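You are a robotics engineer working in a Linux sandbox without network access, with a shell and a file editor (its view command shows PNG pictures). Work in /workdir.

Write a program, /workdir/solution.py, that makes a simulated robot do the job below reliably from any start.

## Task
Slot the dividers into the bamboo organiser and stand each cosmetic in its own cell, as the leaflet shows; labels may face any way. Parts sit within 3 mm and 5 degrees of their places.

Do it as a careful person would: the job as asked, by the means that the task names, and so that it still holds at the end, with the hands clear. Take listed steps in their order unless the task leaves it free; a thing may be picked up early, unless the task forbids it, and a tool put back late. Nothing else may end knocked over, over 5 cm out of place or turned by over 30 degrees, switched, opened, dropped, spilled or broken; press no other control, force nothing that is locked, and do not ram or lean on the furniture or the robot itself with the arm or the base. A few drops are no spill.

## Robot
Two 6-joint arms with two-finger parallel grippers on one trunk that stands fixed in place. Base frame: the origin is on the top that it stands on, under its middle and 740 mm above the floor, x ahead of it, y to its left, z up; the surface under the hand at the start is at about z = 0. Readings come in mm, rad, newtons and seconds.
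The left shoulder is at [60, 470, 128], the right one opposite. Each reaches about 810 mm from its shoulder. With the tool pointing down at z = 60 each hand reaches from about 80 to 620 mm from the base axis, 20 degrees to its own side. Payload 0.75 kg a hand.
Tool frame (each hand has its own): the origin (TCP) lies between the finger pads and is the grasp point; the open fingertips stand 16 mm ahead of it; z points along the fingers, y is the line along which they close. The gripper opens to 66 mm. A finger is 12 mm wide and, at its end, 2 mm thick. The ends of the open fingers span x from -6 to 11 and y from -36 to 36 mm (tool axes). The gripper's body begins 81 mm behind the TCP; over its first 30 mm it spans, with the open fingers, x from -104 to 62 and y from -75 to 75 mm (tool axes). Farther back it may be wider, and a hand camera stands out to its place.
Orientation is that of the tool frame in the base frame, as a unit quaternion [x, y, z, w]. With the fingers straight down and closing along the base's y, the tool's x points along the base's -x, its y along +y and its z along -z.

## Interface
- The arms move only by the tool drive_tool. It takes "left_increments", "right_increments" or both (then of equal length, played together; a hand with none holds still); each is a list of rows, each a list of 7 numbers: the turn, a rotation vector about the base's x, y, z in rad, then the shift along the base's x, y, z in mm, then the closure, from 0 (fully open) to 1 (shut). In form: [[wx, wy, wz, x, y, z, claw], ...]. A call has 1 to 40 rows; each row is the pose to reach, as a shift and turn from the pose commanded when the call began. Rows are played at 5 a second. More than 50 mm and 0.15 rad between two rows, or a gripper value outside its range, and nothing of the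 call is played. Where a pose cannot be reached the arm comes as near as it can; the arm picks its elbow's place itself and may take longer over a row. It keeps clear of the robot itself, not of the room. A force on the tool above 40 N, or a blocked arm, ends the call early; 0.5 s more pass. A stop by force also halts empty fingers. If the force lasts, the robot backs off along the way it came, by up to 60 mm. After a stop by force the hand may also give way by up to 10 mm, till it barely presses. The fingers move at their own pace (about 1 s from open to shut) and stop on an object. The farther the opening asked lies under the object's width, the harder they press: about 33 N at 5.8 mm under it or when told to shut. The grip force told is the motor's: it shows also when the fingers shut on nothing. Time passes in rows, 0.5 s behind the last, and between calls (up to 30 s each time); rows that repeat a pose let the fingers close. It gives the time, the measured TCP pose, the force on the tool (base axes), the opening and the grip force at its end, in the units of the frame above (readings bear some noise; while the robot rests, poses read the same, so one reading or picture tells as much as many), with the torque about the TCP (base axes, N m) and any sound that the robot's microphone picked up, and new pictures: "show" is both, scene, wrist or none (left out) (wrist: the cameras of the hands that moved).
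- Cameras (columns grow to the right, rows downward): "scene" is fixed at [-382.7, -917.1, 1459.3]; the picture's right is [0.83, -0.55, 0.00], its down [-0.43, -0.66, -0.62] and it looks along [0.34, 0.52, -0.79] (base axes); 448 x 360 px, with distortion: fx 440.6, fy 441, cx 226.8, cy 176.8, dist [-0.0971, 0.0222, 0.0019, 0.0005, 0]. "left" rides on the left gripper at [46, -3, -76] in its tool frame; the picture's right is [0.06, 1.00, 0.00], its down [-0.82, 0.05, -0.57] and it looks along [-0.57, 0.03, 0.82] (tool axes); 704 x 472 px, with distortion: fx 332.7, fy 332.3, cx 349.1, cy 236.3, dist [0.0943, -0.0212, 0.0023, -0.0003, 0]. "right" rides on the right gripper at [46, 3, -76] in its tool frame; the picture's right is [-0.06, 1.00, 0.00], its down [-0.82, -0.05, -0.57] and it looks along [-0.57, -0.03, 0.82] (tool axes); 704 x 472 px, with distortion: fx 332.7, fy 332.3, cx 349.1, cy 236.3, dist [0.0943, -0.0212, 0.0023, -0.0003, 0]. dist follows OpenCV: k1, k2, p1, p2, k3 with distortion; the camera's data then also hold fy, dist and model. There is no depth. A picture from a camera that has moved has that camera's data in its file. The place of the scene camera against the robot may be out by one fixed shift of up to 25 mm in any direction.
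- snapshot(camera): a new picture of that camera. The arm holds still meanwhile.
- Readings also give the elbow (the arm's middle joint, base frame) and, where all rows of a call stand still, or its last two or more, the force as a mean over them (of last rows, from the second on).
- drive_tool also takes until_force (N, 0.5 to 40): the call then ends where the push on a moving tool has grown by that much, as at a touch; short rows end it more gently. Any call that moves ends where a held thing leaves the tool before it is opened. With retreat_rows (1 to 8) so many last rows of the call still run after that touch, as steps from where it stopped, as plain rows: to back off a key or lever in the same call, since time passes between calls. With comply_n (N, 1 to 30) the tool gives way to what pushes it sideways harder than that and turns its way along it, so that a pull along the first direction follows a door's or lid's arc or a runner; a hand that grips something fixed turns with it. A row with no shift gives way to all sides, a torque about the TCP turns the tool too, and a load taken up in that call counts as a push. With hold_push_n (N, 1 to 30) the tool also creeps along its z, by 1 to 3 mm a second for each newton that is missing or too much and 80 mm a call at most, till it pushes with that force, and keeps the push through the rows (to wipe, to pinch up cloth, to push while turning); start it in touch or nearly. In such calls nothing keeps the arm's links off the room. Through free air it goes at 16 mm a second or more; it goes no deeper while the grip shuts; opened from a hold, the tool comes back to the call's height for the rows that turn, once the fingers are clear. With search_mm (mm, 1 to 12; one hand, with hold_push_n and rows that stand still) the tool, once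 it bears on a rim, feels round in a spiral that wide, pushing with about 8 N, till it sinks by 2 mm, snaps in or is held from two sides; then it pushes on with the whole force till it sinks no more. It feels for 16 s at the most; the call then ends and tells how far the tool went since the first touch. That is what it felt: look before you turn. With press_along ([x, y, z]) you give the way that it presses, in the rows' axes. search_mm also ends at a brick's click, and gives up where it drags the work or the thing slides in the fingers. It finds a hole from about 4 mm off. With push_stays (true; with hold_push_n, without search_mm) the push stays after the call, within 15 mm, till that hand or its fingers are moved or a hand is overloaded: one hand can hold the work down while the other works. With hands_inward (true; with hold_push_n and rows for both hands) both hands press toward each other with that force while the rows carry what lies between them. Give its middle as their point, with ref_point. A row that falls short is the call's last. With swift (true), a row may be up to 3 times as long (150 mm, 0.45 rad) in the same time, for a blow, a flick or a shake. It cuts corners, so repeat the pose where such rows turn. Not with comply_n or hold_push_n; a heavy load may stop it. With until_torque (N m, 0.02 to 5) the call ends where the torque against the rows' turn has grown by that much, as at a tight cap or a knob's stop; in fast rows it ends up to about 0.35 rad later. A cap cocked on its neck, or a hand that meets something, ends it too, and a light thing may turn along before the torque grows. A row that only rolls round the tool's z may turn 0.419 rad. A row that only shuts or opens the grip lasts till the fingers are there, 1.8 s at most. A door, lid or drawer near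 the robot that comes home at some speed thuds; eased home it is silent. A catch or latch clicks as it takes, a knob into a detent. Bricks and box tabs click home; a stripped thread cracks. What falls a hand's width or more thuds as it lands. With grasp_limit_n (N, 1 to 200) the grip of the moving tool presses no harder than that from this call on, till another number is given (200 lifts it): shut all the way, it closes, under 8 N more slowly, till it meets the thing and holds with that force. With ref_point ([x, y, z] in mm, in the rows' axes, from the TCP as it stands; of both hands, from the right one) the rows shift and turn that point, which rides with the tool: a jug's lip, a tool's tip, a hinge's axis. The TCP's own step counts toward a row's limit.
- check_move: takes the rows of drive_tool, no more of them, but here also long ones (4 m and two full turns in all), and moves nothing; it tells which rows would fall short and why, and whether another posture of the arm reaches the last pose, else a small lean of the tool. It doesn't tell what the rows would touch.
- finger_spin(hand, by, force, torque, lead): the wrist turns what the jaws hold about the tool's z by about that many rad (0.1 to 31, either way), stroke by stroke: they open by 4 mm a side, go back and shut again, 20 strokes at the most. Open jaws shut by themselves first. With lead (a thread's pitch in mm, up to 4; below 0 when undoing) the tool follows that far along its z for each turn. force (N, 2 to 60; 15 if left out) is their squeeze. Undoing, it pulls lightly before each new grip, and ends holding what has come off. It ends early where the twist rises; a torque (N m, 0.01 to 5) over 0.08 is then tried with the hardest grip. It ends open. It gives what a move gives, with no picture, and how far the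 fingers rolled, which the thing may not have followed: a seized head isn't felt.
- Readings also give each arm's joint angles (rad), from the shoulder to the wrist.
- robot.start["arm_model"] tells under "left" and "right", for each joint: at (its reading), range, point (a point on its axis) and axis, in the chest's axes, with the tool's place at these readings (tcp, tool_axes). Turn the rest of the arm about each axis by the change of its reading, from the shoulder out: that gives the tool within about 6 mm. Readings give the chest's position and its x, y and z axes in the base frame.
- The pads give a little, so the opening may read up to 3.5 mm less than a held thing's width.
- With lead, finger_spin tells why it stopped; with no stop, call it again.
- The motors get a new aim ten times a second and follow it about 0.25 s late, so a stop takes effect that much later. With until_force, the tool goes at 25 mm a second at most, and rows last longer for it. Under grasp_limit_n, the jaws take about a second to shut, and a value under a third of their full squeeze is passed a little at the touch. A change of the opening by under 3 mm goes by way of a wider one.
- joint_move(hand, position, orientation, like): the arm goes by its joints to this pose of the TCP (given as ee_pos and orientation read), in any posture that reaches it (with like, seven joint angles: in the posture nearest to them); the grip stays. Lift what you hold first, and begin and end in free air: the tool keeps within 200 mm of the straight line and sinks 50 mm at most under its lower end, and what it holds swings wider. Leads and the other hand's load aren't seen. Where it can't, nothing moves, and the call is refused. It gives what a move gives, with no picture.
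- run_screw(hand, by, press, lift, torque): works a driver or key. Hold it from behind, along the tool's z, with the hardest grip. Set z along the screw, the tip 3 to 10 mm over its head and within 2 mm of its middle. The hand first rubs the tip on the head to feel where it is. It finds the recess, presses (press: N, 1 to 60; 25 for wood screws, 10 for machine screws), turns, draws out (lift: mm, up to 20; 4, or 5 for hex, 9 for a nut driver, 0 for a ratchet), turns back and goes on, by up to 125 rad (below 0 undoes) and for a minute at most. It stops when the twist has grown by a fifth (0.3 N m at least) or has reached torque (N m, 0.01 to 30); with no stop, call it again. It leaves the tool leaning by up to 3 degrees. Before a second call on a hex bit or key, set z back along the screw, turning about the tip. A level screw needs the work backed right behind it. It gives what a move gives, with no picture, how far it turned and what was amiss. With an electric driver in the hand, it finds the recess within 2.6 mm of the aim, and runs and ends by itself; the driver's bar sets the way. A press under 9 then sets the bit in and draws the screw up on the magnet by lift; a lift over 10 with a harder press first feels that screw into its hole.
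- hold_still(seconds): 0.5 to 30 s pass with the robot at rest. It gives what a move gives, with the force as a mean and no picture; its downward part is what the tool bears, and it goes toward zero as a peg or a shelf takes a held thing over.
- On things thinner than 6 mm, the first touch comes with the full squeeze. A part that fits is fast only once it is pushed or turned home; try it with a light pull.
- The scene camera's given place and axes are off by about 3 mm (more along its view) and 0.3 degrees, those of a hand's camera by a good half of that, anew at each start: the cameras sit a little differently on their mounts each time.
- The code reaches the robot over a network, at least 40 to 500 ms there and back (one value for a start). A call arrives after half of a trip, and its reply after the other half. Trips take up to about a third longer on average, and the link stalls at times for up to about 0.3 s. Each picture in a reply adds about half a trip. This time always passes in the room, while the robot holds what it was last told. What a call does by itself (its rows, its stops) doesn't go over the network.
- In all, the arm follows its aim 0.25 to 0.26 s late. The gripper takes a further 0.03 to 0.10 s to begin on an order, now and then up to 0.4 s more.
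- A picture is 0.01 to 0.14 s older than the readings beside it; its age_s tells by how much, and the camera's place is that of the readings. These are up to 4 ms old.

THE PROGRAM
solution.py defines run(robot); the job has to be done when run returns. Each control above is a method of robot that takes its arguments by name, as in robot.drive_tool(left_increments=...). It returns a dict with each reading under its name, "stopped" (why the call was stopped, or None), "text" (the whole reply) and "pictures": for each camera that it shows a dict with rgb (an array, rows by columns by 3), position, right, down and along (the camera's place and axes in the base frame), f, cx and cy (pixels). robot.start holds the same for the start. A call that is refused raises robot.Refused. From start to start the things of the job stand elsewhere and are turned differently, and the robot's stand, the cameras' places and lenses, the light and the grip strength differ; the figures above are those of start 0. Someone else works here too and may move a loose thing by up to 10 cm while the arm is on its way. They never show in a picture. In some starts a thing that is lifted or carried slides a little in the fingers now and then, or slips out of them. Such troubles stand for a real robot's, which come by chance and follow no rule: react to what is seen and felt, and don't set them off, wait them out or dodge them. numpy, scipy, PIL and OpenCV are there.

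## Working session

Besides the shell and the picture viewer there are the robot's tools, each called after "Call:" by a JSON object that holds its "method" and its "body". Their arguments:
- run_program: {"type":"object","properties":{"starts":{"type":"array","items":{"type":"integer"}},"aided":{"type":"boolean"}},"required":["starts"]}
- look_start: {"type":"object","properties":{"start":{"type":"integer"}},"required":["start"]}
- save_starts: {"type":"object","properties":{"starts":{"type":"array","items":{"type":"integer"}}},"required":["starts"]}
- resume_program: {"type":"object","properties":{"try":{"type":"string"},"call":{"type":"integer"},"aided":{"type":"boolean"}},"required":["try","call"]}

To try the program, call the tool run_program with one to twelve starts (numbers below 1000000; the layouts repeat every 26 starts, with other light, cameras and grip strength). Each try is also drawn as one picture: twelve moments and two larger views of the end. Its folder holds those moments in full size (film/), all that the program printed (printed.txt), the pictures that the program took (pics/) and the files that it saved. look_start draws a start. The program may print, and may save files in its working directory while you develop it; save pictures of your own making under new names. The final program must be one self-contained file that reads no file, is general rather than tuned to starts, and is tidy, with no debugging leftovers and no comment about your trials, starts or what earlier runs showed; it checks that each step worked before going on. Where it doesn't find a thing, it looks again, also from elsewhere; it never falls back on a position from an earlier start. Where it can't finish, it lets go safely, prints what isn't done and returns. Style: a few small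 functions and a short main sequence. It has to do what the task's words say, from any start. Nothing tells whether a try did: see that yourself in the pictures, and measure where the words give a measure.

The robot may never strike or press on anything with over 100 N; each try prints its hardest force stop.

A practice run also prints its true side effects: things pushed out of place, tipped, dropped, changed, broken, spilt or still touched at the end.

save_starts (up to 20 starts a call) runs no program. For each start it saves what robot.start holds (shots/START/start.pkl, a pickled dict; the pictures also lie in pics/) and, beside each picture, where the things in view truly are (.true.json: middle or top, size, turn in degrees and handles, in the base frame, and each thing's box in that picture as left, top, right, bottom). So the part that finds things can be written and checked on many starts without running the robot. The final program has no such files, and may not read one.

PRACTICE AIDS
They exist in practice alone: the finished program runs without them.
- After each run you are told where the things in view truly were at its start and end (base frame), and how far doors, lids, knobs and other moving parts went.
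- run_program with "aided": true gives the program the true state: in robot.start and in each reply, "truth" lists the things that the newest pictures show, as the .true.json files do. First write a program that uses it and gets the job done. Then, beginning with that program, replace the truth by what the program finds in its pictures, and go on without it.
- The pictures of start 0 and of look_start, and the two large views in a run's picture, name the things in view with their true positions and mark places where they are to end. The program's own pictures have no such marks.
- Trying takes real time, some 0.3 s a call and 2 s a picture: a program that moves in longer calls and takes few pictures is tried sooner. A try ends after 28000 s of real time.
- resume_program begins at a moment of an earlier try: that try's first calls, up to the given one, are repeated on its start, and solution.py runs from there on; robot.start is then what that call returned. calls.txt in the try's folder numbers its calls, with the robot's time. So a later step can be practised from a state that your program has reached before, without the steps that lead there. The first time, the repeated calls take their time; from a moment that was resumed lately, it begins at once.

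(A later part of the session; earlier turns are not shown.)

```bash
cd /workdir; sed -n 420,820p solution.py
```

```text
            return np.concatenate([placed(tray, TRAY_OUTLINE), placed(tray @ flat(*p[:, 27:].T), BOARD_OUTLINE)], 1)
        return view, outline, np.r_[24 * arms.index(view.arm) + np.arange(24), 48:54], view.shows

    def first_lock(arm):
        for view in views:
            if view.arm is arm and (pose := lock_on(view)) is not None:
                return sight(view), placed(pose, TRAY_OUTLINE)[::20, 0]
        raise Trouble(f"the {arm.side} camera does not find the organiser")

    def mismatch(state):
        p = prior + state * spread
        return np.r_[np.ravel([outline(p[None, used])[0, ::20, 0][:len(rim)] - rim for (_, outline, used, _), rim in locks]), state]

    locks = [first_lock(arm) for arm in arms]
    start = prior + least_squares(mismatch, np.zeros(54)).x * spread
    sights = [sight(view) for view in views] + [finger_sight(view, 24 * arms.index(view.arm) + np.arange(18, 24)) for view in views]
    found, _ = fit_edges(sights, prior, spread, (14, 12, 10, 7, 5, 3, 2, 2), woodiness, start)
    for arm, error in zip(arms, found[:48].reshape(2, 24)):
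        arm.error = error
    for view in views:
        view.align()
    return flat(*found[48:51]), flat(*found[48:51]) @ flat(*found[51:])


# ---------------------------------------------------------------- things

def lipstick(colour):
    return [(1, 25.4, 10.6, 10.7, "black"), (29.2, 75.6, 10.8, 10.8, colour)], (58, 48, 38)


def varnish(colour):
    return [(1.3, 29.8, 13.9, 14.3, colour), (29.8, 38.5, 14.3, 9.1, colour), (38.5, 73.6, 9.1, 7.9, "white")], (56, 49, 16)


# In the leaflet's order: rows from the back, each from the left. Each has sections (two heights, the radii
# there and a colour) and the heights at which to grip it, the best first.
COSMETICS = {
    "primer": ([(1.1, 66.3, 15.8, 15.8, "beige"), (69.7, 99.8, 12.6, 12.4, "gold")], (82, 50, 91)),
    "face mist": ([(1.5, 78.7, 14.8, 14.8, "teal"), (83.6, 107.7, 10.3, 9.8, "silver")], (93, 62, 100)),
    "lip gloss": ([(1, 56.5, 10.6, 10.7, "purple"), (56.6, 97.7, 11, 10.6, "silver")], (80, 68, 45, 90)),
    "kabuki brush": ([(1.2, 54, 14.4, 14.7, "black"), (56, 77.8, 13.6, 17.2, "brown"), (77.8, 88.7, 17.2, 10.7, "brown")], (72, 40)),
    "red lipstick": lipstick("red"), "pink lipstick": lipstick("pink"), "orange lipstick": lipstick("orange"),
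    "blush stick": ([(1, 24.5, 14.4, 14.4, "white"), (27.8, 69.6, 14.4, 14.4, "white")], (52, 43, 35)),
    "blue nail varnish": varnish("blue"), "green nail varnish": varnish("green"), "yellow nail varnish": varnish("yellow")}


class Block:
    """A box-shaped thing; its pose is that of the middle of its underside."""

    def __init__(self, name, pose, size, marks=None):
        self.name, self.pose, self.half, self.height, self.marks = name, pose, np.array(size) / 2, size[2], marks

    def distance(self, points):
        beyond = np.abs(carry(inv(self.pose), points) - (0, 0, self.half[2])) - self.half
        return norm(np.maximum(beyond, 0), axis=-1) + np.minimum(beyond.max(-1), 0)

    def outline(self, pose):
        return placed(pose, self.marks)


class Divider(Block):
    """A divider that runs along its x axis. The long ones are slotted from above, the short ones from below."""

    spins, doubted, tries = turn("z", np.array([0, np.pi])), False, 0

    def __init__(self, kind, pose):
        length, slots, mouth, holds = (171, (-44, 0, 44), 36, (22, -22)) if kind == "long" else (127, (-22, 22), 0, (0, 42, -42))
        marks = [rectangle(length / 2, 2, z, step=4) for z in (0, 36)]
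        marks = [part[np.abs(part[:, 0, :1] - slots).min(1) > 5] for part in marks]
        marks += [edge((x, -1, 36), (x, 1, 36), (-x, 0, 0), 0.7) for x in (-length / 2, length / 2)]
        for x, k in product(slots, (-1, 1)):
            marks += [edge((x + 4.4 * k, -1, mouth), (x + 4.4 * k, 1, mouth), (k, 0, 0), 1.5)]
            marks += [edge((x + 2.4 * k, y, 18), (x + 2.4 * k, y, mouth), (k, 0, 0), 4)[:-1] for y in (-2, 2)]
        marks += [edge((x, y, 0), (x, y, 36), (-x, 0, 0), 3) for x in (-length / 2, length / 2) for y in (-2, 2)]
        super().__init__(kind + " divider", pose, (length, 4, 36), np.vstack(marks))
        self.hue, self.holds = 72 if kind == "long" else 32, [(shift(x, 0, 19), 4, 2.0 * (abs(x) > 30)) for x in holds]
        self.holds += [(shift(x, 0, 18) @ turn("x", deg(side)) @ shift(z=9), 36, 0) for x in holds + (65, -65) * (kind == "long") for side in (-90, 90)]
        self.slots = np.array([(x, 0, abs(mouth - z)) for x in slots for z in (3, 8, 13)])
        self.shell = np.mgrid[-1:1:21j, 0:1, 0:2:3j].reshape(3, -1).T * self.half


class Round:
    """A thing turned about its z axis; its pose is that of the middle of its foot."""

    def __init__(self, name, pose, sections):
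        self.name, self.pose, self.sections = name, pose, sections
        self.profile = np.vstack([((low, lower), (high, upper)) for low, high, lower, upper, _ in sections]).T
        self.height, self.radius = self.profile.max(1)

    def distance(self, points):
        x, y, z = np.moveaxis(carry(inv(self.pose), points), -1, 0)
        off_axis, nearest = np.hypot(x, y), np.inf
        for low, high, lower, upper, _ in self.sections:
            out, past = off_axis - np.interp(z, (low, high), (lower, upper)), np.maximum(low - z, z - high)
            nearest = np.minimum(nearest, np.hypot(np.maximum(out, 0), np.maximum(past, 0)) + np.minimum(np.maximum(out, past), 0))
        return nearest


class Cosmetic(Round):
    """A bottle, stick or brush.

    A hold is a place to grip, the width there and how much less it is liked; badge spans the colour that it is known by.
    """

    spins, doubted, tries = turn("z", deg(np.arange(0, 360, 15.0))), False, 0

    def __init__(self, name):
        super().__init__(name, None, COSMETICS[name][0])
        self.holds = [(shift(z=z), 2 * np.interp(z + np.arange(-7, 11), *self.profile).max(), (self.height - z - 17) / 8 + 5 * (z > self.height - 12))
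                      for z in COSMETICS[name][1]]
        self.badge, z = self.sections[name.endswith("lipstick")][:2], np.linspace(0, self.height, 9)
        self.shell = around(deg(np.arange(0, 360, 45))[:, None], np.interp(z, *self.profile), z, 0, 0, 1)[:, :, 0].reshape(-1, 3)

    def outline(self, pose):
        """Marks on the flanks and rings for a stack of poses in the camera's frame."""
        eye, marks = inv(pose)[:, :3, 3], []
        facing, away = np.arctan2(eye[:, 1:2], eye[:, :1]), np.hypot(eye[:, 1:2], eye[:, :1])
        for low, high, lower, upper, _ in self.sections:
            slope, z = (upper - lower) / (high - low), np.arange(low + 3, high - 1, 4.0)
            flank = np.arccos(np.clip((lower + slope * (eye[:, 2:] - low)) / away, -1, 1))
            marks += [around(facing + side * flank, lower + slope * (z - low), z, 0, slope, 1) for side in (-1, 1)]
            ring = facing + np.linspace(-np.pi, np.pi, 16, endpoint=False)
            marks += [around(ring, radius, level, 1 / radius, 0, 0) for radius, level in ((lower, low), (upper, high))]
        marks = np.concatenate(marks, 1)
        return carry(pose, marks.reshape(len(pose), -1, 3)).reshape(marks.shape)


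def around(angle, radius, z, *along):
    """Marks at cylinder coordinates, on edges that run along the given change of those."""
    steps = 0.1 * np.array([(0, 0, 0), along, (0, -1, 0)])
    angle, radius, z = (value[..., None] + step for value, step in zip(np.broadcast_arrays(angle, radius, z), steps.T))
    return np.stack([radius * np.cos(angle), radius * np.sin(angle), z], -1)


def clearance(things, points):
    return np.min([thing.distance(points) for thing in things] + [np.full(points.shape[:-1], 999.0)], 0)


def unhidden(eye, points, things):
    rays = points[:, None] + unit(eye - points)[:, None] * np.geomspace(2.5, 170, 20)[:, None]
    return clearance(things, rays).min(1) > -0.3


def in_sight(view, points, things):
    return view.shows(carry(inv(view.camera), points)) & unhidden(view.camera[:3, 3], points, things)


def refit(thing, views, others, spread, reaches=(4, 3, 2, 2), frame=None):
    """Fit a thing's pose to its edges, turning it about frame. Returns the share of them that the pictures show."""
    frame = shift(*(thing.pose @ shift(z=thing.height / 2))[:3, 3]) if frame is None else frame
    seat = inv(frame) @ thing.pose

    def sight(view):
        marks = thing.outline((inv(view.camera) @ thing.pose)[None])[0]
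        seen = in_sight(view, carry(view.camera, marks[:, 0]), [thing, *others])
        return view, lambda p: thing.outline(inv(view.camera) @ frame @ twist(p) @ seat), np.arange(6), lambda _: seen

    sights = [one for one in map(sight, views) if one[3](None).sum() > 10]
    if not sights:
        return 0.0
    step, share = fit_edges(sights, np.zeros(6), np.array(spread) + 1e-6, reaches, any_change)
    thing.pose = frame @ twist(step) @ seat
    return share


# ---------------------------------------------------------------- colours

# Redness, blueness and brightness of each colour, and the spread of its brightness. The first three are backgrounds.
COLOURS = {"felt": (0.06, 0.13, 4.6, 0.35), "table": (-0.03, 0.08, 5.1, 0.25), "wall": (-0.13, 0.33, 4.6, 0.4),
           "beige": (0.2, -0.19, 4.75, 0.4), "gold": (0.28, -0.68, 4.4, 0.5), "teal": (-0.61, 0.02, 4.55, 0.4),
           "silver": (0.03, 0.06, 4.8, 0.6), "purple": (0.33, 0.69, 4.25, 0.4), "black": (0.05, 0.07, 3.5, 0.3),
           "brown": (0.27, -0.13, 4.3, 0.4), "red": (1.2, 0.2, 4.25, 0.4), "pink": (0.52, 0.24, 5.0, 0.4),
           "orange": (0.65, -0.52, 4.6, 0.4), "white": (0.01, 0.0, 5.3, 0.45), "green": (-0.66, -0.32, 4.4, 0.4),
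           "yellow": (0.15, -0.87, 4.8, 0.4), "blue": (-0.33, 0.64, 4.4, 0.4)}


def tints(view, board):
    """Redness, blueness and brightness of a picture, balanced on the felt and the table."""
    logs = np.log(view.rgb + 8)
    raw = np.dstack([logs[..., 0] - logs[..., 1], logs[..., 2] - logs[..., 1], logs.mean(2)])
    x, y = np.mgrid[-300:200:6, -420:420:6].reshape(2, -1)
    felt = (np.abs(x) < 140) & (np.abs(y) < 360)
    ground = carry(inv(view.camera) @ board, np.c_[x, y, FELT * felt])
    cast = sample(raw, view.pixels(ground)) - np.where(felt[:, None], (0.06, 0.13, 4.72), (-0.03, 0.08, 5.21))
    raw -= np.median(np.vstack([cast[view.shows(ground)], (0, -0.06, -0.3)]), 0).astype(np.float32)
    raw[view.rgb.min(2) > 235, :2] = 0
    return raw


def covered(view, blocks):
    """Which pixels of the halved picture look toward the blocks."""
    mask = np.zeros(np.array(view.free.shape) // 2, np.uint8)
    for block in blocks:
        points = carry(inv(view.camera) @ block.pose, np.mgrid[-1:1:15j, -1:1:15j, 0:2:5j].reshape(3, -1).T * block.half)
        if (points[:, 2] > 10).any():
            cv2.fillConvexPoly(mask, cv2.convexHull(np.int32(view.pixels(points[points[:, 2] > 10]) / 2)), 1)
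    return mask > 0


def likeness(view, board, backdrops):
    """For each pixel of the halved picture, how much it looks like each colour; it counts less on the backdrops."""
    red, blue, light = np.moveaxis(cv2.pyrDown(view.tints), -1, 0)
    odds = []
    for a, b, level, spread in COLOURS.values():
        strength = float(np.hypot(a, b))
        fade, hue = ((red - a) * a + (blue - b) * b) / strength, (red * b - blue * a) / strength
        widths = 0.25 * strength + 0.025, 0.08 * strength + 0.035, spread
        odds.append(np.exp(-0.5 * sum((miss / width) ** 2 for miss, width in zip((fade, hue, light - level), widths))) / float(np.prod(widths)))
    on_board = covered(view, [board])
    ground = np.where(on_board, odds[0] + 0.1 * odds[1], odds[1] + odds[2]) + 4
    weight = np.where(covered(view, backdrops), np.float32(110), np.float32(255))
    return np.dstack([np.uint8(weight * one / (one + ground)) for one in odds])


def colour_at(thing, z):
    """The numbers of a cosmetic's colours at these heights."""
    numbers = np.array([list(COLOURS).index(section[4]) for section in thing.sections])
    return numbers[np.searchsorted([section[1] for section in thing.sections[:-1]], z)]


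def colour_match(thing, poses, views, span=None):
    """How well each pose explains the pictures: the thing's colours within its outline and not beside it."""
    low, high = span or (0, thing.height)
    z = np.linspace(low + 3, high - 3, 12)
    radius = np.interp(z, *thing.profile)
    offsets, total, count = radius[:, None] * [-1, -0.6, 0.6, 1] + [-4, 0, 0, 4], np.zeros(len(poses)), 12
    for view in views:
        local = inv(view.camera) @ poses
        points, axis = carry(local, z[:, None] * [0, 0, 1]), local[:, None, :3, 2]
        side = np.cross(axis, unit(points))
        met = z - radius * (axis * unit(points)).sum(-1) / (norm(side, axis=-1) + 0.01)
        pixels = view.pixels(points[:, :, None] + unit(side)[:, :, None] * offsets[..., None])
        column, row = np.moveaxis(np.clip(pixels + 0.5, 0, np.array(view.free.shape[::-1]) - 1).astype(int), -1, 0)
        like, seen = view.likeness[row // 2, column // 2, colour_at(thing, met)[..., None]], view.free[row, column]
        total, count = total + ((like * seen) @ [-0.6, 1, 1, -0.6]).sum(1) / 255, count + seen[..., 1:3].sum((1, 2))
    return total / count


def wood_seen(view, thing, others):
    """For each pixel of the halved picture: whether it has a divider's colour, and whether it counts."""
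    red, blue, _ = np.moveaxis(cv2.pyrDown(view.tints), -1, 0)
    counts = (view.free[::2, ::2] > 0) & ~covered(view, [other for other in others if other.name == thing.name])
    alike = (np.hypot(red, blue) > 0.2) & (np.abs(np.degrees(np.arctan2(-blue, red)) - thing.hue) < 19)
    return np.float32(np.dstack([alike & counts, counts]))


def wood_match(thing, poses, pictures):
    """How well each pose of a divider explains the pictures: its colour on its face, and not in the slots or beyond the edges."""
    grid = np.mgrid[-1:1:9j, 0:1, -1:1:3j].reshape(3, -1).T
    points = np.vstack([grid * (thing.half - 4), grid[np.abs(grid).max(1) == 1] * (thing.half + 5)]) + (0, 0, thing.half[2])
    points = np.vstack([points, thing.slots])
    weights, total, count = np.where(np.arange(len(points)) < len(grid), 1, -0.8), np.zeros(len(poses)), 15
    for view, wood in pictures:
        local = inv(view.camera) @ poses
        facing = np.abs((unit(local[:, :3, 3]) * local[:, :3, 1]).sum(1))
        alike, counts = np.moveaxis(sample(wood, view.pixels(carry(local, points)) / 2), -1, 0)
        total, count = total + facing * (alike @ weights), count + facing * counts[:, :len(grid)].sum(1)
    return total / count


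def wrong_shade(thing, views):
    """By how much a cosmetic's own colour is too faint, or fainter than that of another of its kind."""
    kind = [Cosmetic(name) for name in COSMETICS if name.split()[1:] == thing.name.split()[1:]]
    shades = {one.name: colour_match(one, thing.pose[None], views, one.badge)[0] for one in kind}
    return max(0.12, *shades.values()) - shades[thing.name]


def ring_match(thing, views):
    """How golden the pictures are where a cosmetic's ring should be; this tells the ends of a plain one apart."""
    level, yellow = (thing.sections[0][1] + thing.sections[1][0]) / 2, [0.0]
    for view in views:
        local = inv(view.camera) @ thing.pose
        facing = np.arctan2(*inv(local)[[1, 0], 3])
        points = carry(local, around(facing + np.linspace(-1, 1, 9), thing.sections[0][3], level, 0, 0, 1)[:, 0])
        yellow += list(-sample(view.tints, view.pixels(points[view.shows(points)]))[:, 1])
    return np.mean(np.clip(yellow, 0, 0.25))


def colour_votes(views, spots):
    """How much the pictures agree that a patch of each colour is at each spot."""
    votes, voters = np.zeros((*spots.shape[:-1], len(COLOURS)), np.float32), np.full(spots.shape[:-1], 2)
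    for view in views:
        local = carry(inv(view.camera), spots)
        seen = view.shows(local)
        column, row = (view.pixels(local[seen]) / 2).astype(int).T
        patches = cv2.morphologyEx(view.likeness, cv2.MORPH_OPEN, np.ones((5, 5)))
        votes[seen] += patches[row, column] - 0.8 * cv2.blur(patches, (41, 41))[row, column]
        voters += seen
    return votes / voters[..., None]


def peaks(spots, votes, count, apart=35, values=None):
    """The spots with the most votes, well apart; or the values that go with them."""
    for _ in range(count):
        best = np.unravel_index(votes.argmax(), votes.shape)
        votes = np.where(norm(spots - spots[best], axis=-1) < apart, -np.inf, votes)
        yield (spots if values is None else values)[best]


# ---------------------------------------------------------------- the scene

SURE, LIKELY = 0.85, 0.72
SPOTS = np.moveaxis(np.mgrid[20:680:6.0, -540:480:6, 12:100:8], 0, -1)
# Where in the organiser the leaflet wants the long dividers, the short ones and the cosmetics.
SEATS = ([flat(x, 0, deg(90), FLOOR) for x in (PITCH / 2, -PITCH / 2)] + [flat(0, y, 0, FLOOR) for y in (-PITCH, 0, PITCH)]
         + [shift(PITCH * (1 - k // 4), PITCH * (1.5 - k % 4), FLOOR) for k in range(len(COSMETICS))])


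class Scene:
    """What is known of the table: the fixtures, and where each loose thing is."""

    def __init__(self, arms, views):
        self.arms, (self.tray, self.board) = arms, calibrate(arms, views)
        sheet = [edge((-60, y, 0), (-60, y, 300), (0, -y / 210, 0), 10) for y in (-210, 210)] + [edge((-60, -210, 0), (-60, 210, 0), (0, 0, 1), 10)]
        lip = np.vstack([rectangle(121, 90, 6, step=6), rectangle(114, 83, 6, -1, step=6)])
        leaflet = Block("leaflet", self.board @ shift(172, 0, 5.7) @ turn("y", deg(30)) @ shift(60), (120, 420, 300), np.vstack(sheet))
        rim = Block("tub", self.board @ shift(74, -519, 84), (242, 180, 6), lip[(np.abs(lip[:, 0, :2]) < (96, 65)).any(1)])
        for thing in leaflet, rim:
            refit(thing, views, [], (0, 0, 0.02, 4, 4, 0), (7, 5, 3, 2))
        self.backdrops = [leaflet, rim] + [Block("tub", rim.pose @ shift(z=-84), size) for size in ((228, 166, 90), (200, 140, 135))]
        self.floors = [Block("table", shift(z=-100), (4000, 4000, 100)), Block("board", self.board, (289, 730, FELT)),
                       Block("organiser", self.tray, (144, 188, FLOOR))]
        self.fixtures = self.backdrops + self.floors + [
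            Block("organiser", self.tray @ shift(x, y), (144 if y else 8, 188 if x else 8, RIM)) for x, y in ((68, 0), (-68, 0), (0, 90), (0, -90))] + [
            Block("wall", self.board @ shift(y=680), (2000, 200, 1500)), Round("trunk", shift(), [(0, 700, 52, 52, None)])] + [
            Round("shoulder", shift(60, y), [(0, 12, 105, 105, None), (12, 180, 68, 68, None)]) for y in (-470, 470)]
        self.loose, self.mishaps = [], []
        self.things = self.find_dividers([self.study(view) for view in views]) + [Cosmetic(name) for name in COSMETICS]

    def goal(self, thing):
        return self.tray @ SEATS[self.things.index(thing)]

    def missing(self):
        return [thing for thing in self.things if thing not in self.others()]

    def others(self, *things):
        return [other for other in self.fixtures + self.loose if other not in things]

    def partner(self, arm):
        return self.arms[arm is self.arms[0]]

    def study(self, view):
        view.tints = tints(view, self.board)
        view.likeness = likeness(view, self.floors[1], self.backdrops)
        return view

    def look(self, arm):
        return self.study(arm.look())

    def ground(self, points):
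        """The height of whatever a thing would stand on there."""
        return np.max([(np.abs(carry(inv(floor.pose), points)[..., :2]) < floor.half[:2]).all(-1) * (floor.pose[2, 3] + floor.height)
                       for floor in self.floors], 0)

    def track(self, views, search=True):
        """Follow the organiser, which slides when it is nudged, with all that it holds. Returns its displacement.

        It is searched for afresh only in pictures that can show the whole of its rim.
        """
        def fit(pose, hiding):
            rim = Block("rim", flat(*pose[:2, 3], np.arctan2(pose[1, 0], pose[0, 0])), (0, 0, 2 * RIM), TRAY_OUTLINE)
            return refit(rim, views, hiding, (0, 0, 0.01, 1.5, 1.5, 0.7), (8, 6, 4, 3, 2)), rim.pose

        share, pose = fit(self.tray, self.others())
        for view in views:
            if search and share < 0.65 and view.covers(self.tray[:3, 3]) and (locked := lock_on(view)) is not None:
                share, pose = max((share, pose), fit(view.camera @ locked, []), key=lambda one: one[0] - 0.1 * (one[1] is not pose))
        moved = shift(z=-pose[2, 3]) @ pose @ inv(self.tray) if share > 0.45 else np.eye(4)
        for thing in self.others():
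            if thing.name == "organiser" or self.contains(thing.pose):
                thing.pose = moved @ thing.pose
        self.tray = moved @ self.tray
        return moved

    def contains(self, pose):
        """Whether a thing with this pose stands in the organiser."""
        return all(np.abs((inv(self.tray) @ pose)[:3, 3] - (0, 0, FLOOR)) < (64, 86, 7))

    def confirm(self, thing, views):
        """How surely the pictures show a thing at or close by where it is thought to be, and its pose there."""
        trial, sway, plain, found = copy(thing), 0.03 * (leaning(thing.pose) > 0.01), isinstance(thing, Divider), []
        spread, frame = ((0, 0.02, 0, 0, 0.7, 2), thing.pose) if plain and self.contains(thing.pose) else ((sway, sway, 0.03, 2.5, 2.5, 30 * sway), None)
        for offset in rings(*(() if plain else (11, 22)), count=8):
            trial.pose = shift(*offset) @ thing.pose
            share = refit(trial, views, self.others(thing), spread, (8, 6, 4, 3, 2), frame)
            sureness = 4 * share - 0.85 if plain else share + colour_match(trial, trial.pose[None], views)[0]
            found.append((sureness - 0.1 * offset.any(), trial.pose))
            if found[-1][0] > 1.05:
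                break
        sureness, pose = max(found, key=lambda one: one[0])
        return sureness, pose

    def follow(self, thing, views, enough):
        """Move a thing to where the pictures show it close by. Returns whether they do."""
        sureness, pose = self.confirm(thing, views)
        if sureness > enough:
            thing.pose = pose
        return sureness > enough

    def grounded(self, thing, poses):
        """The poses of a cosmetic let down to the ground, or across the dividers, and made upright where they nearly are."""
```

```bash
cd /workdir; sed -n 820,1200p solution.py
```

```text
        """The poses of a cosmetic let down to the ground, or across the dividers, and made upright where they nearly are."""
        middle = shift(z=thing.height / 2)
        upright = shift(*(poses @ middle)[:, :3, 3].T) @ inv(middle)
        poses = np.where(leaning(poses)[:, None, None] < deg(12), upright, poses)
        axis, lean = carry(poses, np.r_[0, thing.profile[0, 1:]][:, None] * [0, 0, 1]), np.sin(leaning(poses))[:, None]
        ground = np.where((self.ground(axis) > FLOOR - 1) & (lean > 0.85), RIM + 4, self.ground(axis))
        return shift(z=(ground + thing.profile[1] * lean - axis[..., 2]).max(1)) @ poses

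    def best_pose(self, thing, poses, views):
        """The pose that best matches a cosmetic's colours, after some rounds of shaking the best of the given ones."""
        chance, middle, others = np.random.default_rng(0), shift(z=thing.height / 2), self.others(thing)
        for size in 0.7 ** np.arange(6):
            poses = self.grounded(thing, poses)
            room = clearance(others, carry(poses, np.linspace(10, thing.height - 10, 5)[:, None] * [0, 0, 1])).min(1)
            scores = colour_match(thing, poses, views) - 0.02 * np.maximum(7 - room, 0)
            best = poses[scores.argmax()]
            sway = 0.2 * (leaning(best) > 0.01)
            shakes = chance.normal(size=(80, 6)) * [sway, sway, 0, 5, 5, 5] * size * (np.arange(80) > 0)[:, None]
            poses = best @ middle @ twist(shakes) @ inv(middle)
        return scores.max(), best

    def pin_down(self, thing, views):
        """Fit a cosmetic to its edges, trying it turned and either end up unless it stands. Returns how sure the fit is."""
        starts, spread, found = thing.pose[None], (0, 0, 0, 3, 3, 0), []
        if leaning(thing.pose) > 0.01:
            ends = np.array([np.eye(4), *shift(z=[thing.height, sum(thing.badge)]) @ turn("x", np.pi)])
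            hub = shift(*(thing.pose @ shift(z=np.mean(thing.badge)))[:3, 3])
            turned = hub @ turn("z", np.arange(-2, 3) / 4) @ inv(hub) @ thing.pose
            starts, spread = (turned[:, None, None] @ ends[:, None] @ shift(z=[-4.0, 0, 4])).reshape(-1, 4, 4), (0.1, 0.1, 0.1, 3, 3, 1.5)
        scores = colour_match(thing, starts, views)
        for thing.pose in starts[scores > scores.max() - 0.2]:
            share = refit(thing, views, self.others(thing), spread, (6, 4, 3, 2))
            found.append((share + 0.5 * colour_match(thing, thing.pose[None], views)[0], ring_match(thing, views), thing.pose))
        sureness, _, thing.pose = max(found, key=lambda one: one[0] + 2 * one[1])
        return sureness - 4 * wrong_shade(thing, views)

    def fallen_poses(self, thing, votes):
        """Different poses in which a cosmetic lies or leans, the best first by the votes for its colours along its axis."""
        z = np.linspace(8, thing.height - 4, 8)
        colours, axis = colour_at(thing, z), z[:, None] * [0, 0, 1]
        anchors = np.array([spot for colour in set(colours) for spot in peaks(SPOTS, votes[..., colour], 12, 20)])
        attitudes = turn("z", deg(np.arange(0, 360, 15.0)))[:, None] @ turn("y", deg([25, 45, 65, 90, 120, 150, 180]))
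        poses = self.grounded(thing, (shift(*anchors.T)[:, None, None, None] @ attitudes[:, :, None] @ shift(z=-z)).reshape(-1, 4, 4))
        cells = np.clip(np.rint((carry(poses, axis) - SPOTS[0, 0, 0]) / (6, 6, 8)), 0, np.array(SPOTS.shape[:3]) - 1).astype(int)
        scores = np.sqrt(np.maximum(votes[(*np.moveaxis(cells, -1, 0), colours)], 0)).sum(1)
        return peaks(carry(poses, axis[[0, -1]]).reshape(-1, 6), scores, 14, 30, poses)

    def find_cosmetic(self, thing, votes, views):
        """Look for a cosmetic, standing or fallen, where its colours are. Returns how sure it is."""
        levels = np.flatnonzero(SPOTS[0, 0, :, 2] < thing.height)
        standing = votes[:, :, levels, colour_at(thing, SPOTS[0, 0, levels, 2] - FELT / 2)].sum(-1)
        found = []
        for spot, fallen in zip(peaks(SPOTS[:, :, 0], standing, 14), self.fallen_poses(thing, votes)):
            for pose in shift(*spot), fallen:
                near = [view for view in views if view.covers(pose[:3, 3])]
                thing.pose = self.best_pose(thing, pose[None], near)[1]
                found.append((self.pin_down(thing, near), thing.pose))
                if found[-1][0] > SURE:
                    break
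            sureness, thing.pose = max(found, key=lambda one: one[0])
            if sureness > SURE:
                break
        votes[thing.distance(SPOTS) < 4] = 0
        return sureness

    def find_missing(self, views, enough=SURE):
        """Search the table for whatever is missing, the plain-coloured cosmetics last."""
        for thing in self.missing():
            if isinstance(thing, Divider) and self.find_fallen_divider(thing, views) > SURE:
                self.loose.append(thing)
        cosmetics = [thing for thing in self.missing() if isinstance(thing, Cosmetic)]
        if cosmetics:
            votes = colour_votes(views, SPOTS) * (clearance(self.others(), SPOTS) > 3)[..., None]
            for thing in sorted(cosmetics, key=lambda one: one.sections[1][4] in ("gold", "brown") or one.sections[0][4] == "white"):
                if self.find_cosmetic(thing, votes, views) > enough:
                    self.loose.append(thing)

    def likely_poses(self, thing, pictures):
        """Poses of a divider, lying in any way around where it was last known, that match its colour."""
        chance, middle, others = np.random.default_rng(0), shift(z=thing.half[2]), self.others(thing, *self.floors)
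        x, y = chance.normal(thing.pose[:2, 3], 110, (30000, 2)).T
        z, yaw, roll = chance.uniform((0, 0, 0), (65, np.pi, np.pi), (30000, 3)).T
        poses = flat(np.maximum(x, 60), y, yaw, z) @ turn("x", roll) @ inv(middle)
        for size in 0.7 ** np.arange(9):
            scores = wood_match(thing, poses, pictures)
            poses, scores = poses[np.argsort(-scores)[:1500]], np.sort(scores)[::-1][:1500]
            points = carry(poses, thing.shell)
            overlap = np.clip(5 - clearance(others, points), 0, 5).mean(1) + np.maximum(self.ground(points) - points[..., 2], 0).mean(1)
            best = np.array([*peaks((poses @ middle * (30, 10, 10, 1)).reshape(-1, 16), scores - 0.15 * overlap, 30, 15, poses @ middle)])
            shakes = chance.normal(size=(30, 50, 6)) * [0.4, 0.15, 0.15, 20, 10, 10] * size * (np.arange(50) > 0)[:, None]
            poses = (best[:, None] @ twist(shakes) @ inv(middle)).reshape(-1, 4, 4)
        return best @ inv(middle)

    def find_fallen_divider(self, thing, views):
        """Fit a divider to its edges from the likely poses, then shifted and either way up. Returns how sure it is."""
        middle, others = shift(z=thing.half[2]), self.others(thing)
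        pictures = [(view, wood_seen(view, thing, others)) for view in views]

        def fit(pose):
            thing.pose = pose
            share = refit(thing, views, others, (0.15, 0.08, 0.08, 8, 5, 5), (12, 9, 7, 5, 3, 2), pose @ middle)
            return share + 0.5 * wood_match(thing, thing.pose[None], pictures)[0], thing.pose

        _, pose = max(map(fit, [self.goal(thing), *self.likely_poses(thing, pictures)]), key=lambda one: one[0])
        variants = pose @ middle @ shift([[-6.0], [0], [6]]) @ turn("x", np.array([0, np.pi])) @ inv(middle)
        sureness, thing.pose = max(map(fit, variants.reshape(-1, 4, 4)), key=lambda one: one[0])
        return sureness

    def find_dividers(self, views):
        """The dividers that stand on the board, the long ones first."""
        across, along = np.arange(-150, 150.0), np.arange(-370, 370.0)
        grid = carry(self.board, np.stack(np.broadcast_arrays(across, along[:, None], FELT + 32), -1))
        wood, seen = 0, 0.5
        for view in views:
            pixels = view.project(grid)
            warmth = np.clip((view.tints[..., 0] - view.tints[..., 1] - 0.1) / 0.3, 0, 1)
            wood, seen = wood + sample(warmth * view.free, pixels), seen + sample(view.free, pixels)
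        wood = np.float32((wood / seen) ** 3 * (clearance(self.fixtures, grid) > 15))

        def fit(thing, others):
            return refit(thing, views, self.fixtures + others, (0, 0, 0.02, 2, 5, 0), (6, 4, 3, 2, 2))

        def guess(kind, column):
            thing = Divider(kind, None)
            within, beyond = (cv2.blur(wood, (5, int(2 * thing.half[0]) + more))[:, column] for more in (0, 30))
            thing.pose = self.board @ flat(across[column], along[np.argmax(1.3 * within - 0.3 * beyond)], deg(90), FELT)
            pictures = [(view, wood_seen(view, thing, [])) for view in views]
            return fit(thing, []) + wood_match(thing, thing.pose[None], pictures)[0], thing

        columns = peaks(across[:, None], cv2.blur(wood, (5, 127)).max(0), 5, 20, np.arange(len(across)))
        pairs = sorted(((guess("long", column), guess("short", column)) for column in columns), key=lambda pair: pair[1][0] - pair[0][0])
        found = [pair[rank > 1][1] for rank, pair in enumerate(pairs)]
        if min(fit(thing, found) for thing in found) < 0.4:
            raise Trouble("not all dividers are to be seen")
        self.fixtures += [Block("stand", thing.pose @ shift(x), (14, 21, 12)) for thing in found for x in (-45, 45)]
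        self.loose += found
        return found


def leaning(pose):
    return np.arccos(np.clip(pose[..., 2, 2], -1, 1))


# ---------------------------------------------------------------- planning

BITE = shift(3, 0, 10)
LIFT, STAND_OFF, PLAY = 55.0, 50.0, 7.0
GOOD, FAIR = 26.0, 16.0
# The bearing from which the idle hand usually watches the other.
WATCH = deg(50)
# The hand behind the fingers as balls (x, y, z, radius): its rail, its camera, its bracket and the wrist.
BODY = np.array([(x, y, -87, 21) for x in (-20, 10) for y in np.linspace(-62, 62, 9)] + [(32, 0, -90, 18), (51, 0, -81, 19)]
                + [(x, y, -117, 32) for x in (-55, -75, -95) for y in (-6, 6)] + [(0, 0, z, 42) for z in (-120, -150, -180, -210)])
HULL = np.vstack([BODY, [(0, y, z, 28) for y in (-35, 35) for z in (-45, -8)]])


def hand_balls(gap):
    z = np.array([16.7, 11, 5, -2, -10, -20, -30, -42, -55, -68])
    near, far, inner, outer = (np.interp(z, (-68, -55, -40, -20, 0, 16.7), sizes) for sizes in (
        (-30, -27, -22, -14.6, -7.3, -1.2), (28, 26, 22, 15.3, 12, 9.1), (8, 6.5, 5, 3.2, 1.5, 0), (45, 29, 27, 19, 10, 2)))
    return np.vstack([np.c_[x, side * (gap / 2 + y), z, np.clip(-z / 20, 0, 4)]
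                      for x in (near, (near + far) / 2, far) for y in (inner, outer) for side in (-1, 1)] + [BODY])


def arm_balls(arm, q, balls):
    """Centres and radii of the balls that ride on the tool, and of those that stand for the forearm."""
    elbow, wrist, tool = arm.links(q)
    forearm = np.linspace(elbow[..., :3, 3], wrist[..., :3, 3], 6, axis=-2)
    return np.concatenate([carry(tool, balls[:, :3]), forearm], -2), np.r_[balls[:, 3], 75, 50, 45, 45, 45, 45]


def room(arm, q, balls, things):
    """How far the arm, and the balls that ride on its tool, keep from the things."""
    centres, radii = arm_balls(arm, q, balls)
    return (clearance(things, centres) - radii).min(-1)


def leeway(arm, q):
    """How far a hand keeps from its arm's base, as the robot reckons it: by the readings and with the fingers open."""
    base = Round("shoulder", shift(*arm.shoulder[:2, 3]), [(0, 85, 111, 111, None), (85, 170, 60, 60, None)])
    return base.distance(carry(arm.as_read(q), hand_balls(OPENING)[:, :3])).min(-1)


class Limb:
    """An arm as an obstacle for the other one."""

    def __init__(self, arm, q):
        self.centres, self.radii = arm_balls(arm, q, HULL)

    def distance(self, points):
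        return (norm(points[..., None, :] - self.centres, axis=-1) - self.radii).min(-1)


def lift_off(scene, thing):
    """The shift that lifts a thing clear: straight up, unless something overhangs it."""
    ways = np.c_[rings(18, count=8), np.full(9, LIFT)]
    points = carry(thing.pose, thing.shell) + ways[:, None, None] * np.array([0.4, 0.7, 1])[:, None, None]
    free = np.minimum(clearance(scene.others(thing, *scene.floors), points).min((1, 2)), 8)
    return shift(*ways[np.argmax(free + 5 * (np.arange(9) == 0)) if isinstance(thing, Cosmetic) else 0])


def rate(scene, arm, thing, pose, grips, gap, lift, ignore=()):
    """For each grip on a thing at this pose: the best spin about the thing's axis, and its score (below 0: no way)."""
    tools = (pose @ thing.spins @ grips[:, None]).reshape(-1, 4, 4)
    stations = [tools, tools @ shift(z=-STAND_OFF), lift @ tools, tools @ shift(z=-STAND_OFF / 2), shift(*lift[:3, 3] / 2) @ tools]
    q = arm.joints_for(np.array(stations))
    itself = copy(thing)
    itself.pose = pose
    near = [other for other in scene.others(thing, *scene.floors, *ignore) if other.distance(pose[None, :3, 3])[0] < 330 or other.name == "wall"]
    reach, stretch, slant = slack(q).min(0), np.maximum(1 - q[..., 2].min(0), 0), np.degrees(leaning(tools @ DOWN))
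    free = np.where((reach > 0.03) & (slant < 62), np.minimum(leeway(arm, q[:3]).min(0) - 4, 14), -1)
    for number, angles in enumerate(q):
        left = free > 0
        touchable = scene.floors + [itself] * (number in (0, 3))
        clear = room(arm, angles[left], hand_balls(gap), touchable) > 1.5
        free[left] = np.minimum(free[left], np.where(clear, room(arm, angles[left], hand_balls(gap), near) - 2, -1))
    side_on = np.abs(tools[:, :2, 1] @ turn("z", -arm.sign * WATCH)[:2, 0])
    score = 8.5 + 6 * np.sqrt(np.abs(free)) + 40 * np.minimum(reach, 0.25) + 2 * side_on - 7 * stretch - slant / 6 - slant ** 2 / 600
    for mishap in scene.mishaps:
        score *= np.where(norm((tools - mishap) * (70, 70, 70, 1), axis=(1, 2)) < 60, 0.7, 1)
    score = np.where(free > 0, score, -1).reshape(len(grips), -1)
    return thing.spins[score.argmax(1)], score.max(1)


# One hand's part in moving a thing; before is the move of the other hand from which it takes the thing over.
Move = namedtuple("Move", "score arm width spin grip goal lift before", defaults=[None] * 3)


def grips_at(place, tilts):
    return place @ turn("y", deg(tilts)) @ DOWN @ inv(BITE)


def both(one, two):
    """The score of two steps that both have to work."""
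    return np.where(np.minimum(one, two) > 0, 0.6 * np.minimum(one, two) + 0.2 * (one + two), -1)


def plan(scene, thing, goal, start=None, ignore=()):
    """The best way to take a thing to the goal; None if there is none."""
    moves = []
    start, lift = (thing.pose, lift_off(scene, thing)) if start is None else (start, shift(z=LIFT))
    for arm, (place, width, dislike) in product(scene.arms, thing.holds):
        grips = grips_at(place, np.arange(-130, 131, 10))
        spins, taking = rate(scene, arm, thing, start, grips, width + 2 * PLAY, lift, ignore)
        grips, spins, taking = grips[taking > 0], spins[taking > 0], taking[taking > 0]
        if len(grips):
            turns, leaving = rate(scene, arm, thing, goal, grips, width + PLAY + 2, shift(z=LIFT), ignore)
            moves += [Move(score - dislike, arm, width, spin, grip, goal @ end, lift)
                      for score, grip, spin, end in zip(both(taking, leaving), grips, spins, turns) if score > 0]
    if not moves and isinstance(thing, Divider):
        moves = relays(scene, thing, goal, ignore)
    return max(moves, key=lambda move: move.score, default=None)


def meetings(arms, grips):
    """For each grip of the left hand with each of the right: how well both can hold a thing in mid-air, and its best pose."""
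    x, yaw, roll = np.mgrid[260:341:80, 0:360:30, -90:91:15].reshape(3, -1)
    poses, ease = flat(x, 0, deg(yaw), 200) @ turn("x", deg(roll)), []
    for arm in arms:
        tools = poses @ grips[:, None]
        own_side = -arm.sign * (tools @ shift(z=-HAND))[..., 1, 3]
        off_trunk = (norm(carry(tools @ shift(z=-STAND_OFF), BODY[:, :3])[..., :2], axis=-1) - BODY[:, 3]).min(-1) - 65
        ease.append(np.min([120 * slack(arm.joints_for(tools)), own_side / 3, off_trunk, 75 - np.degrees(leaning(tools @ DOWN))], 0))
    centres, radii, ease = carry(grips, HULL[:, :3]), HULL[:, 3], both(ease[0][:, None] - 5, ease[1] - 5)
    apart = np.array([(norm(one[:, None] - centres[:, None], axis=-1) - radii[:, None] - radii).min((1, 2)) for one in centres])
    return both(ease.max(-1), np.minimum(2 * apart - 10, 40)), poses[ease.argmax(-1)]


def relays(scene, thing, goal, ignore):
    """Moves that end with a divider at its goal after the hands have passed it between them once or twice."""
    holds = [((thing.spins[:, None] @ grips_at(place, np.arange(-45, 46, 15))).reshape(-1, 4, 4), width) for place, width, _ in thing.holds]
    grips, widths = np.concatenate([part for part, _ in holds]), [width for part, width in holds for _ in part]
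    table, lift, ends = meetings(scene.arms, grips), shift(z=LIFT), []

    def rated(arm, pose, play):
        return zip(*map(np.concatenate, zip(*(rate(scene, arm, thing, pose, part, width + play, lift, ignore) for part, width in holds))))

    for arm in scene.arms:
        moves = [Move(score, arm, widths[k], spin, grips[k], lift=lift) for k, (spin, score) in enumerate(rated(arm, thing.pose, 2 * PLAY))]
        for _ in range(2):
            merit, places = (part if arm is scene.arms[0] else part.swapaxes(0, 1) for part in table)
            merit, arm = both(np.array([[move.score] for move in moves]), merit) - 4, scene.partner(arm)
            moves = [Move(merit[i, k], arm, widths[k], np.eye(4), grips[k], before=moves[i]._replace(goal=places[i, k]))
                     for k, i in enumerate(merit.argmax(0))]
            ends += [move._replace(score=both(move.score, score), goal=goal @ spin) for move, (spin, score) in zip(moves, rated(arm, goal, PLAY + 2))]
    return [move for move in ends if move.score > 0]


def free_spots(scene, thing, goal):
    """Level places with room to stand a thing on its way to the goal, the best first."""
    spots = np.moveaxis(np.mgrid[110:560:10.0, -400:400:10, 30:31], 0, -1)[:, :, 0]
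    ground = scene.ground(spots)
    level = np.all([scene.ground(spots + (x, y, 0)) == ground for x in (-22, 22) for y in (-22, 22)], 0) & (ground < FLOOR)
    merit = np.minimum(clearance(scene.others(thing, *scene.floors), spots), 85) - 999 * ~level
    for place in thing.pose, goal:
        arm = min(scene.arms, key=lambda one: norm(one.shoulder[:2, 3] - place[:2, 3]))
        distance = norm(spots[..., :2] - arm.shoulder[:2, 3], axis=-1)
        merit -= 0.4 * np.maximum(np.abs(distance - 380) - 110, 0) + 0.02 * norm(spots - place[:3, 3], axis=-1)
    return [shift(*spot[:2], scene.ground(spot[None])[0]) for spot in peaks(spots, merit, 8, 55)]


def stopovers(scene, thing, goal):
    """Poses to leave a thing in, each with the pose to take it to next and a handicap.

    A fallen thing that can only be gripped from straight above is first laid down somewhere more open.
    """
    spots = free_spots(scene, thing, goal)
    yield from ((spot, goal, 0) for spot in spots)
    if leaning(thing.pose) > 0.01:
        for spot, yaw in product(spots[:5], deg(np.arange(0, 360, 45))):
            lying = scene.grounded(thing, (spot @ turn("z", yaw) @ turn("y", deg(90)) @ shift(z=-thing.height / 2))[None])[0]
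            if np.ptp(scene.ground(carry(lying, 1.2 * thing.shell - (0, 0, 10)))) == 0:
                yield lying, spot, 5


def by_way_of_spot(scene, thing, goal, onward=True):
    """The best move to a place from which a thing can go on, and the score of the worse of the two legs."""
    best = None, -np.inf
    for stop, then, handicap in stopovers(scene, thing, goal):
        if best[1] > GOOD - handicap:
            break
        first = plan(scene, thing, stop)
        second = plan(scene, thing, then, stop) if first and onward else first
        if second and min(first.score, second.score) - handicap > best[1]:
            best = first, min(first.score, second.score) - handicap
    return best


def next_move(scene, thing, goal, movable):
    """What to move next, and how, to get a thing to its goal: directly, by way of a free spot, or after clearing the way."""
    direct = plan(scene, thing, goal)
    if direct and direct.score > GOOD:
        return thing, direct
    first, score = by_way_of_spot(scene, thing, goal) if isinstance(thing, Cosmetic) else (None, -np.inf)
    if direct and direct.score > max(score - 5, FAIR):
        return thing, direct
    if score > FAIR:
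        return thing, first
    sites = np.array([thing.pose[:3, 3], goal[:3, 3]]) + (0, 0, 40)
    for other in sorted((one for one in movable if one is not thing), key=lambda one: one.distance(sites).min())[:4]:
        freed = plan(scene, thing, goal, ignore=[other])
        if freed and freed.score > (direct.score + 3 if direct else 0) and (aside := by_way_of_spot(scene, other, other.pose, False)[0]):
            return other, aside
    if direct or first:
        return thing, direct or first
    raise Trouble(f"there is no way to move the {thing.name}")


def exits(arm, q):
    """Joint angles above the given ones from which to travel on, the best first."""
    tool = arm.tool_at(q)
    ways = np.array([(x, y, max(height - tool[2, 3], 0)) for height in (240, 200, 160, 0) for x, y in rings(50, 100, 160, count=12)])
    ways = ways[np.argsort(norm(ways[:, :2], axis=1) - 1.5 * ways[:, 2], kind="stable")]
    angles = arm.joints_for(shift(*ways.T) @ tool)
    return angles[(slack(angles) > 0.02) & (np.abs(angles - q).max(1) < 1.5)]


def route(scene, arm, goal, balls, load=None):
    """Joint angles that lead up from where the arm is, across and down to the goal, clear of everything; None if there are none."""
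    things = scene.others(load) + [Limb(scene.partner(arm), scene.partner(arm).q)]

    def clear(start, end, margin):
        count = int(max(norm((arm.tool_at(start) - arm.tool_at(end))[:3, 3]) / 10, np.abs(end - start).max() / 0.08)) + 2
        return room(arm, np.linspace(start, end, count), balls, things).min() > margin

    for wish in (22, 14, 8, 3):
        ends = [(q, min(wish, room(arm, q, balls, things) - 1.5)) for q in (arm.q, goal)]
        ups, downs = (list(islice((via for via in exits(arm, q) if clear(q, via, margin)), 4)) for q, margin in ends)
        for middle in [], [arm.joints_for(stance(300, -250 * arm.sign, 260, 0, 0))]:
            for up, down in product(ups, downs):
                way = [up, *middle, down]
                if all(clear(start, end, wish) for start, end in zip(way, way[1:])):
                    return [*way, goal]
    return None


def stance(x, y, z, yaw, tilt):
    return flat(x, y, deg(yaw), z) @ turn("y", deg(tilt)) @ DOWN


def vantage(scene, arm, thing, goal):
```

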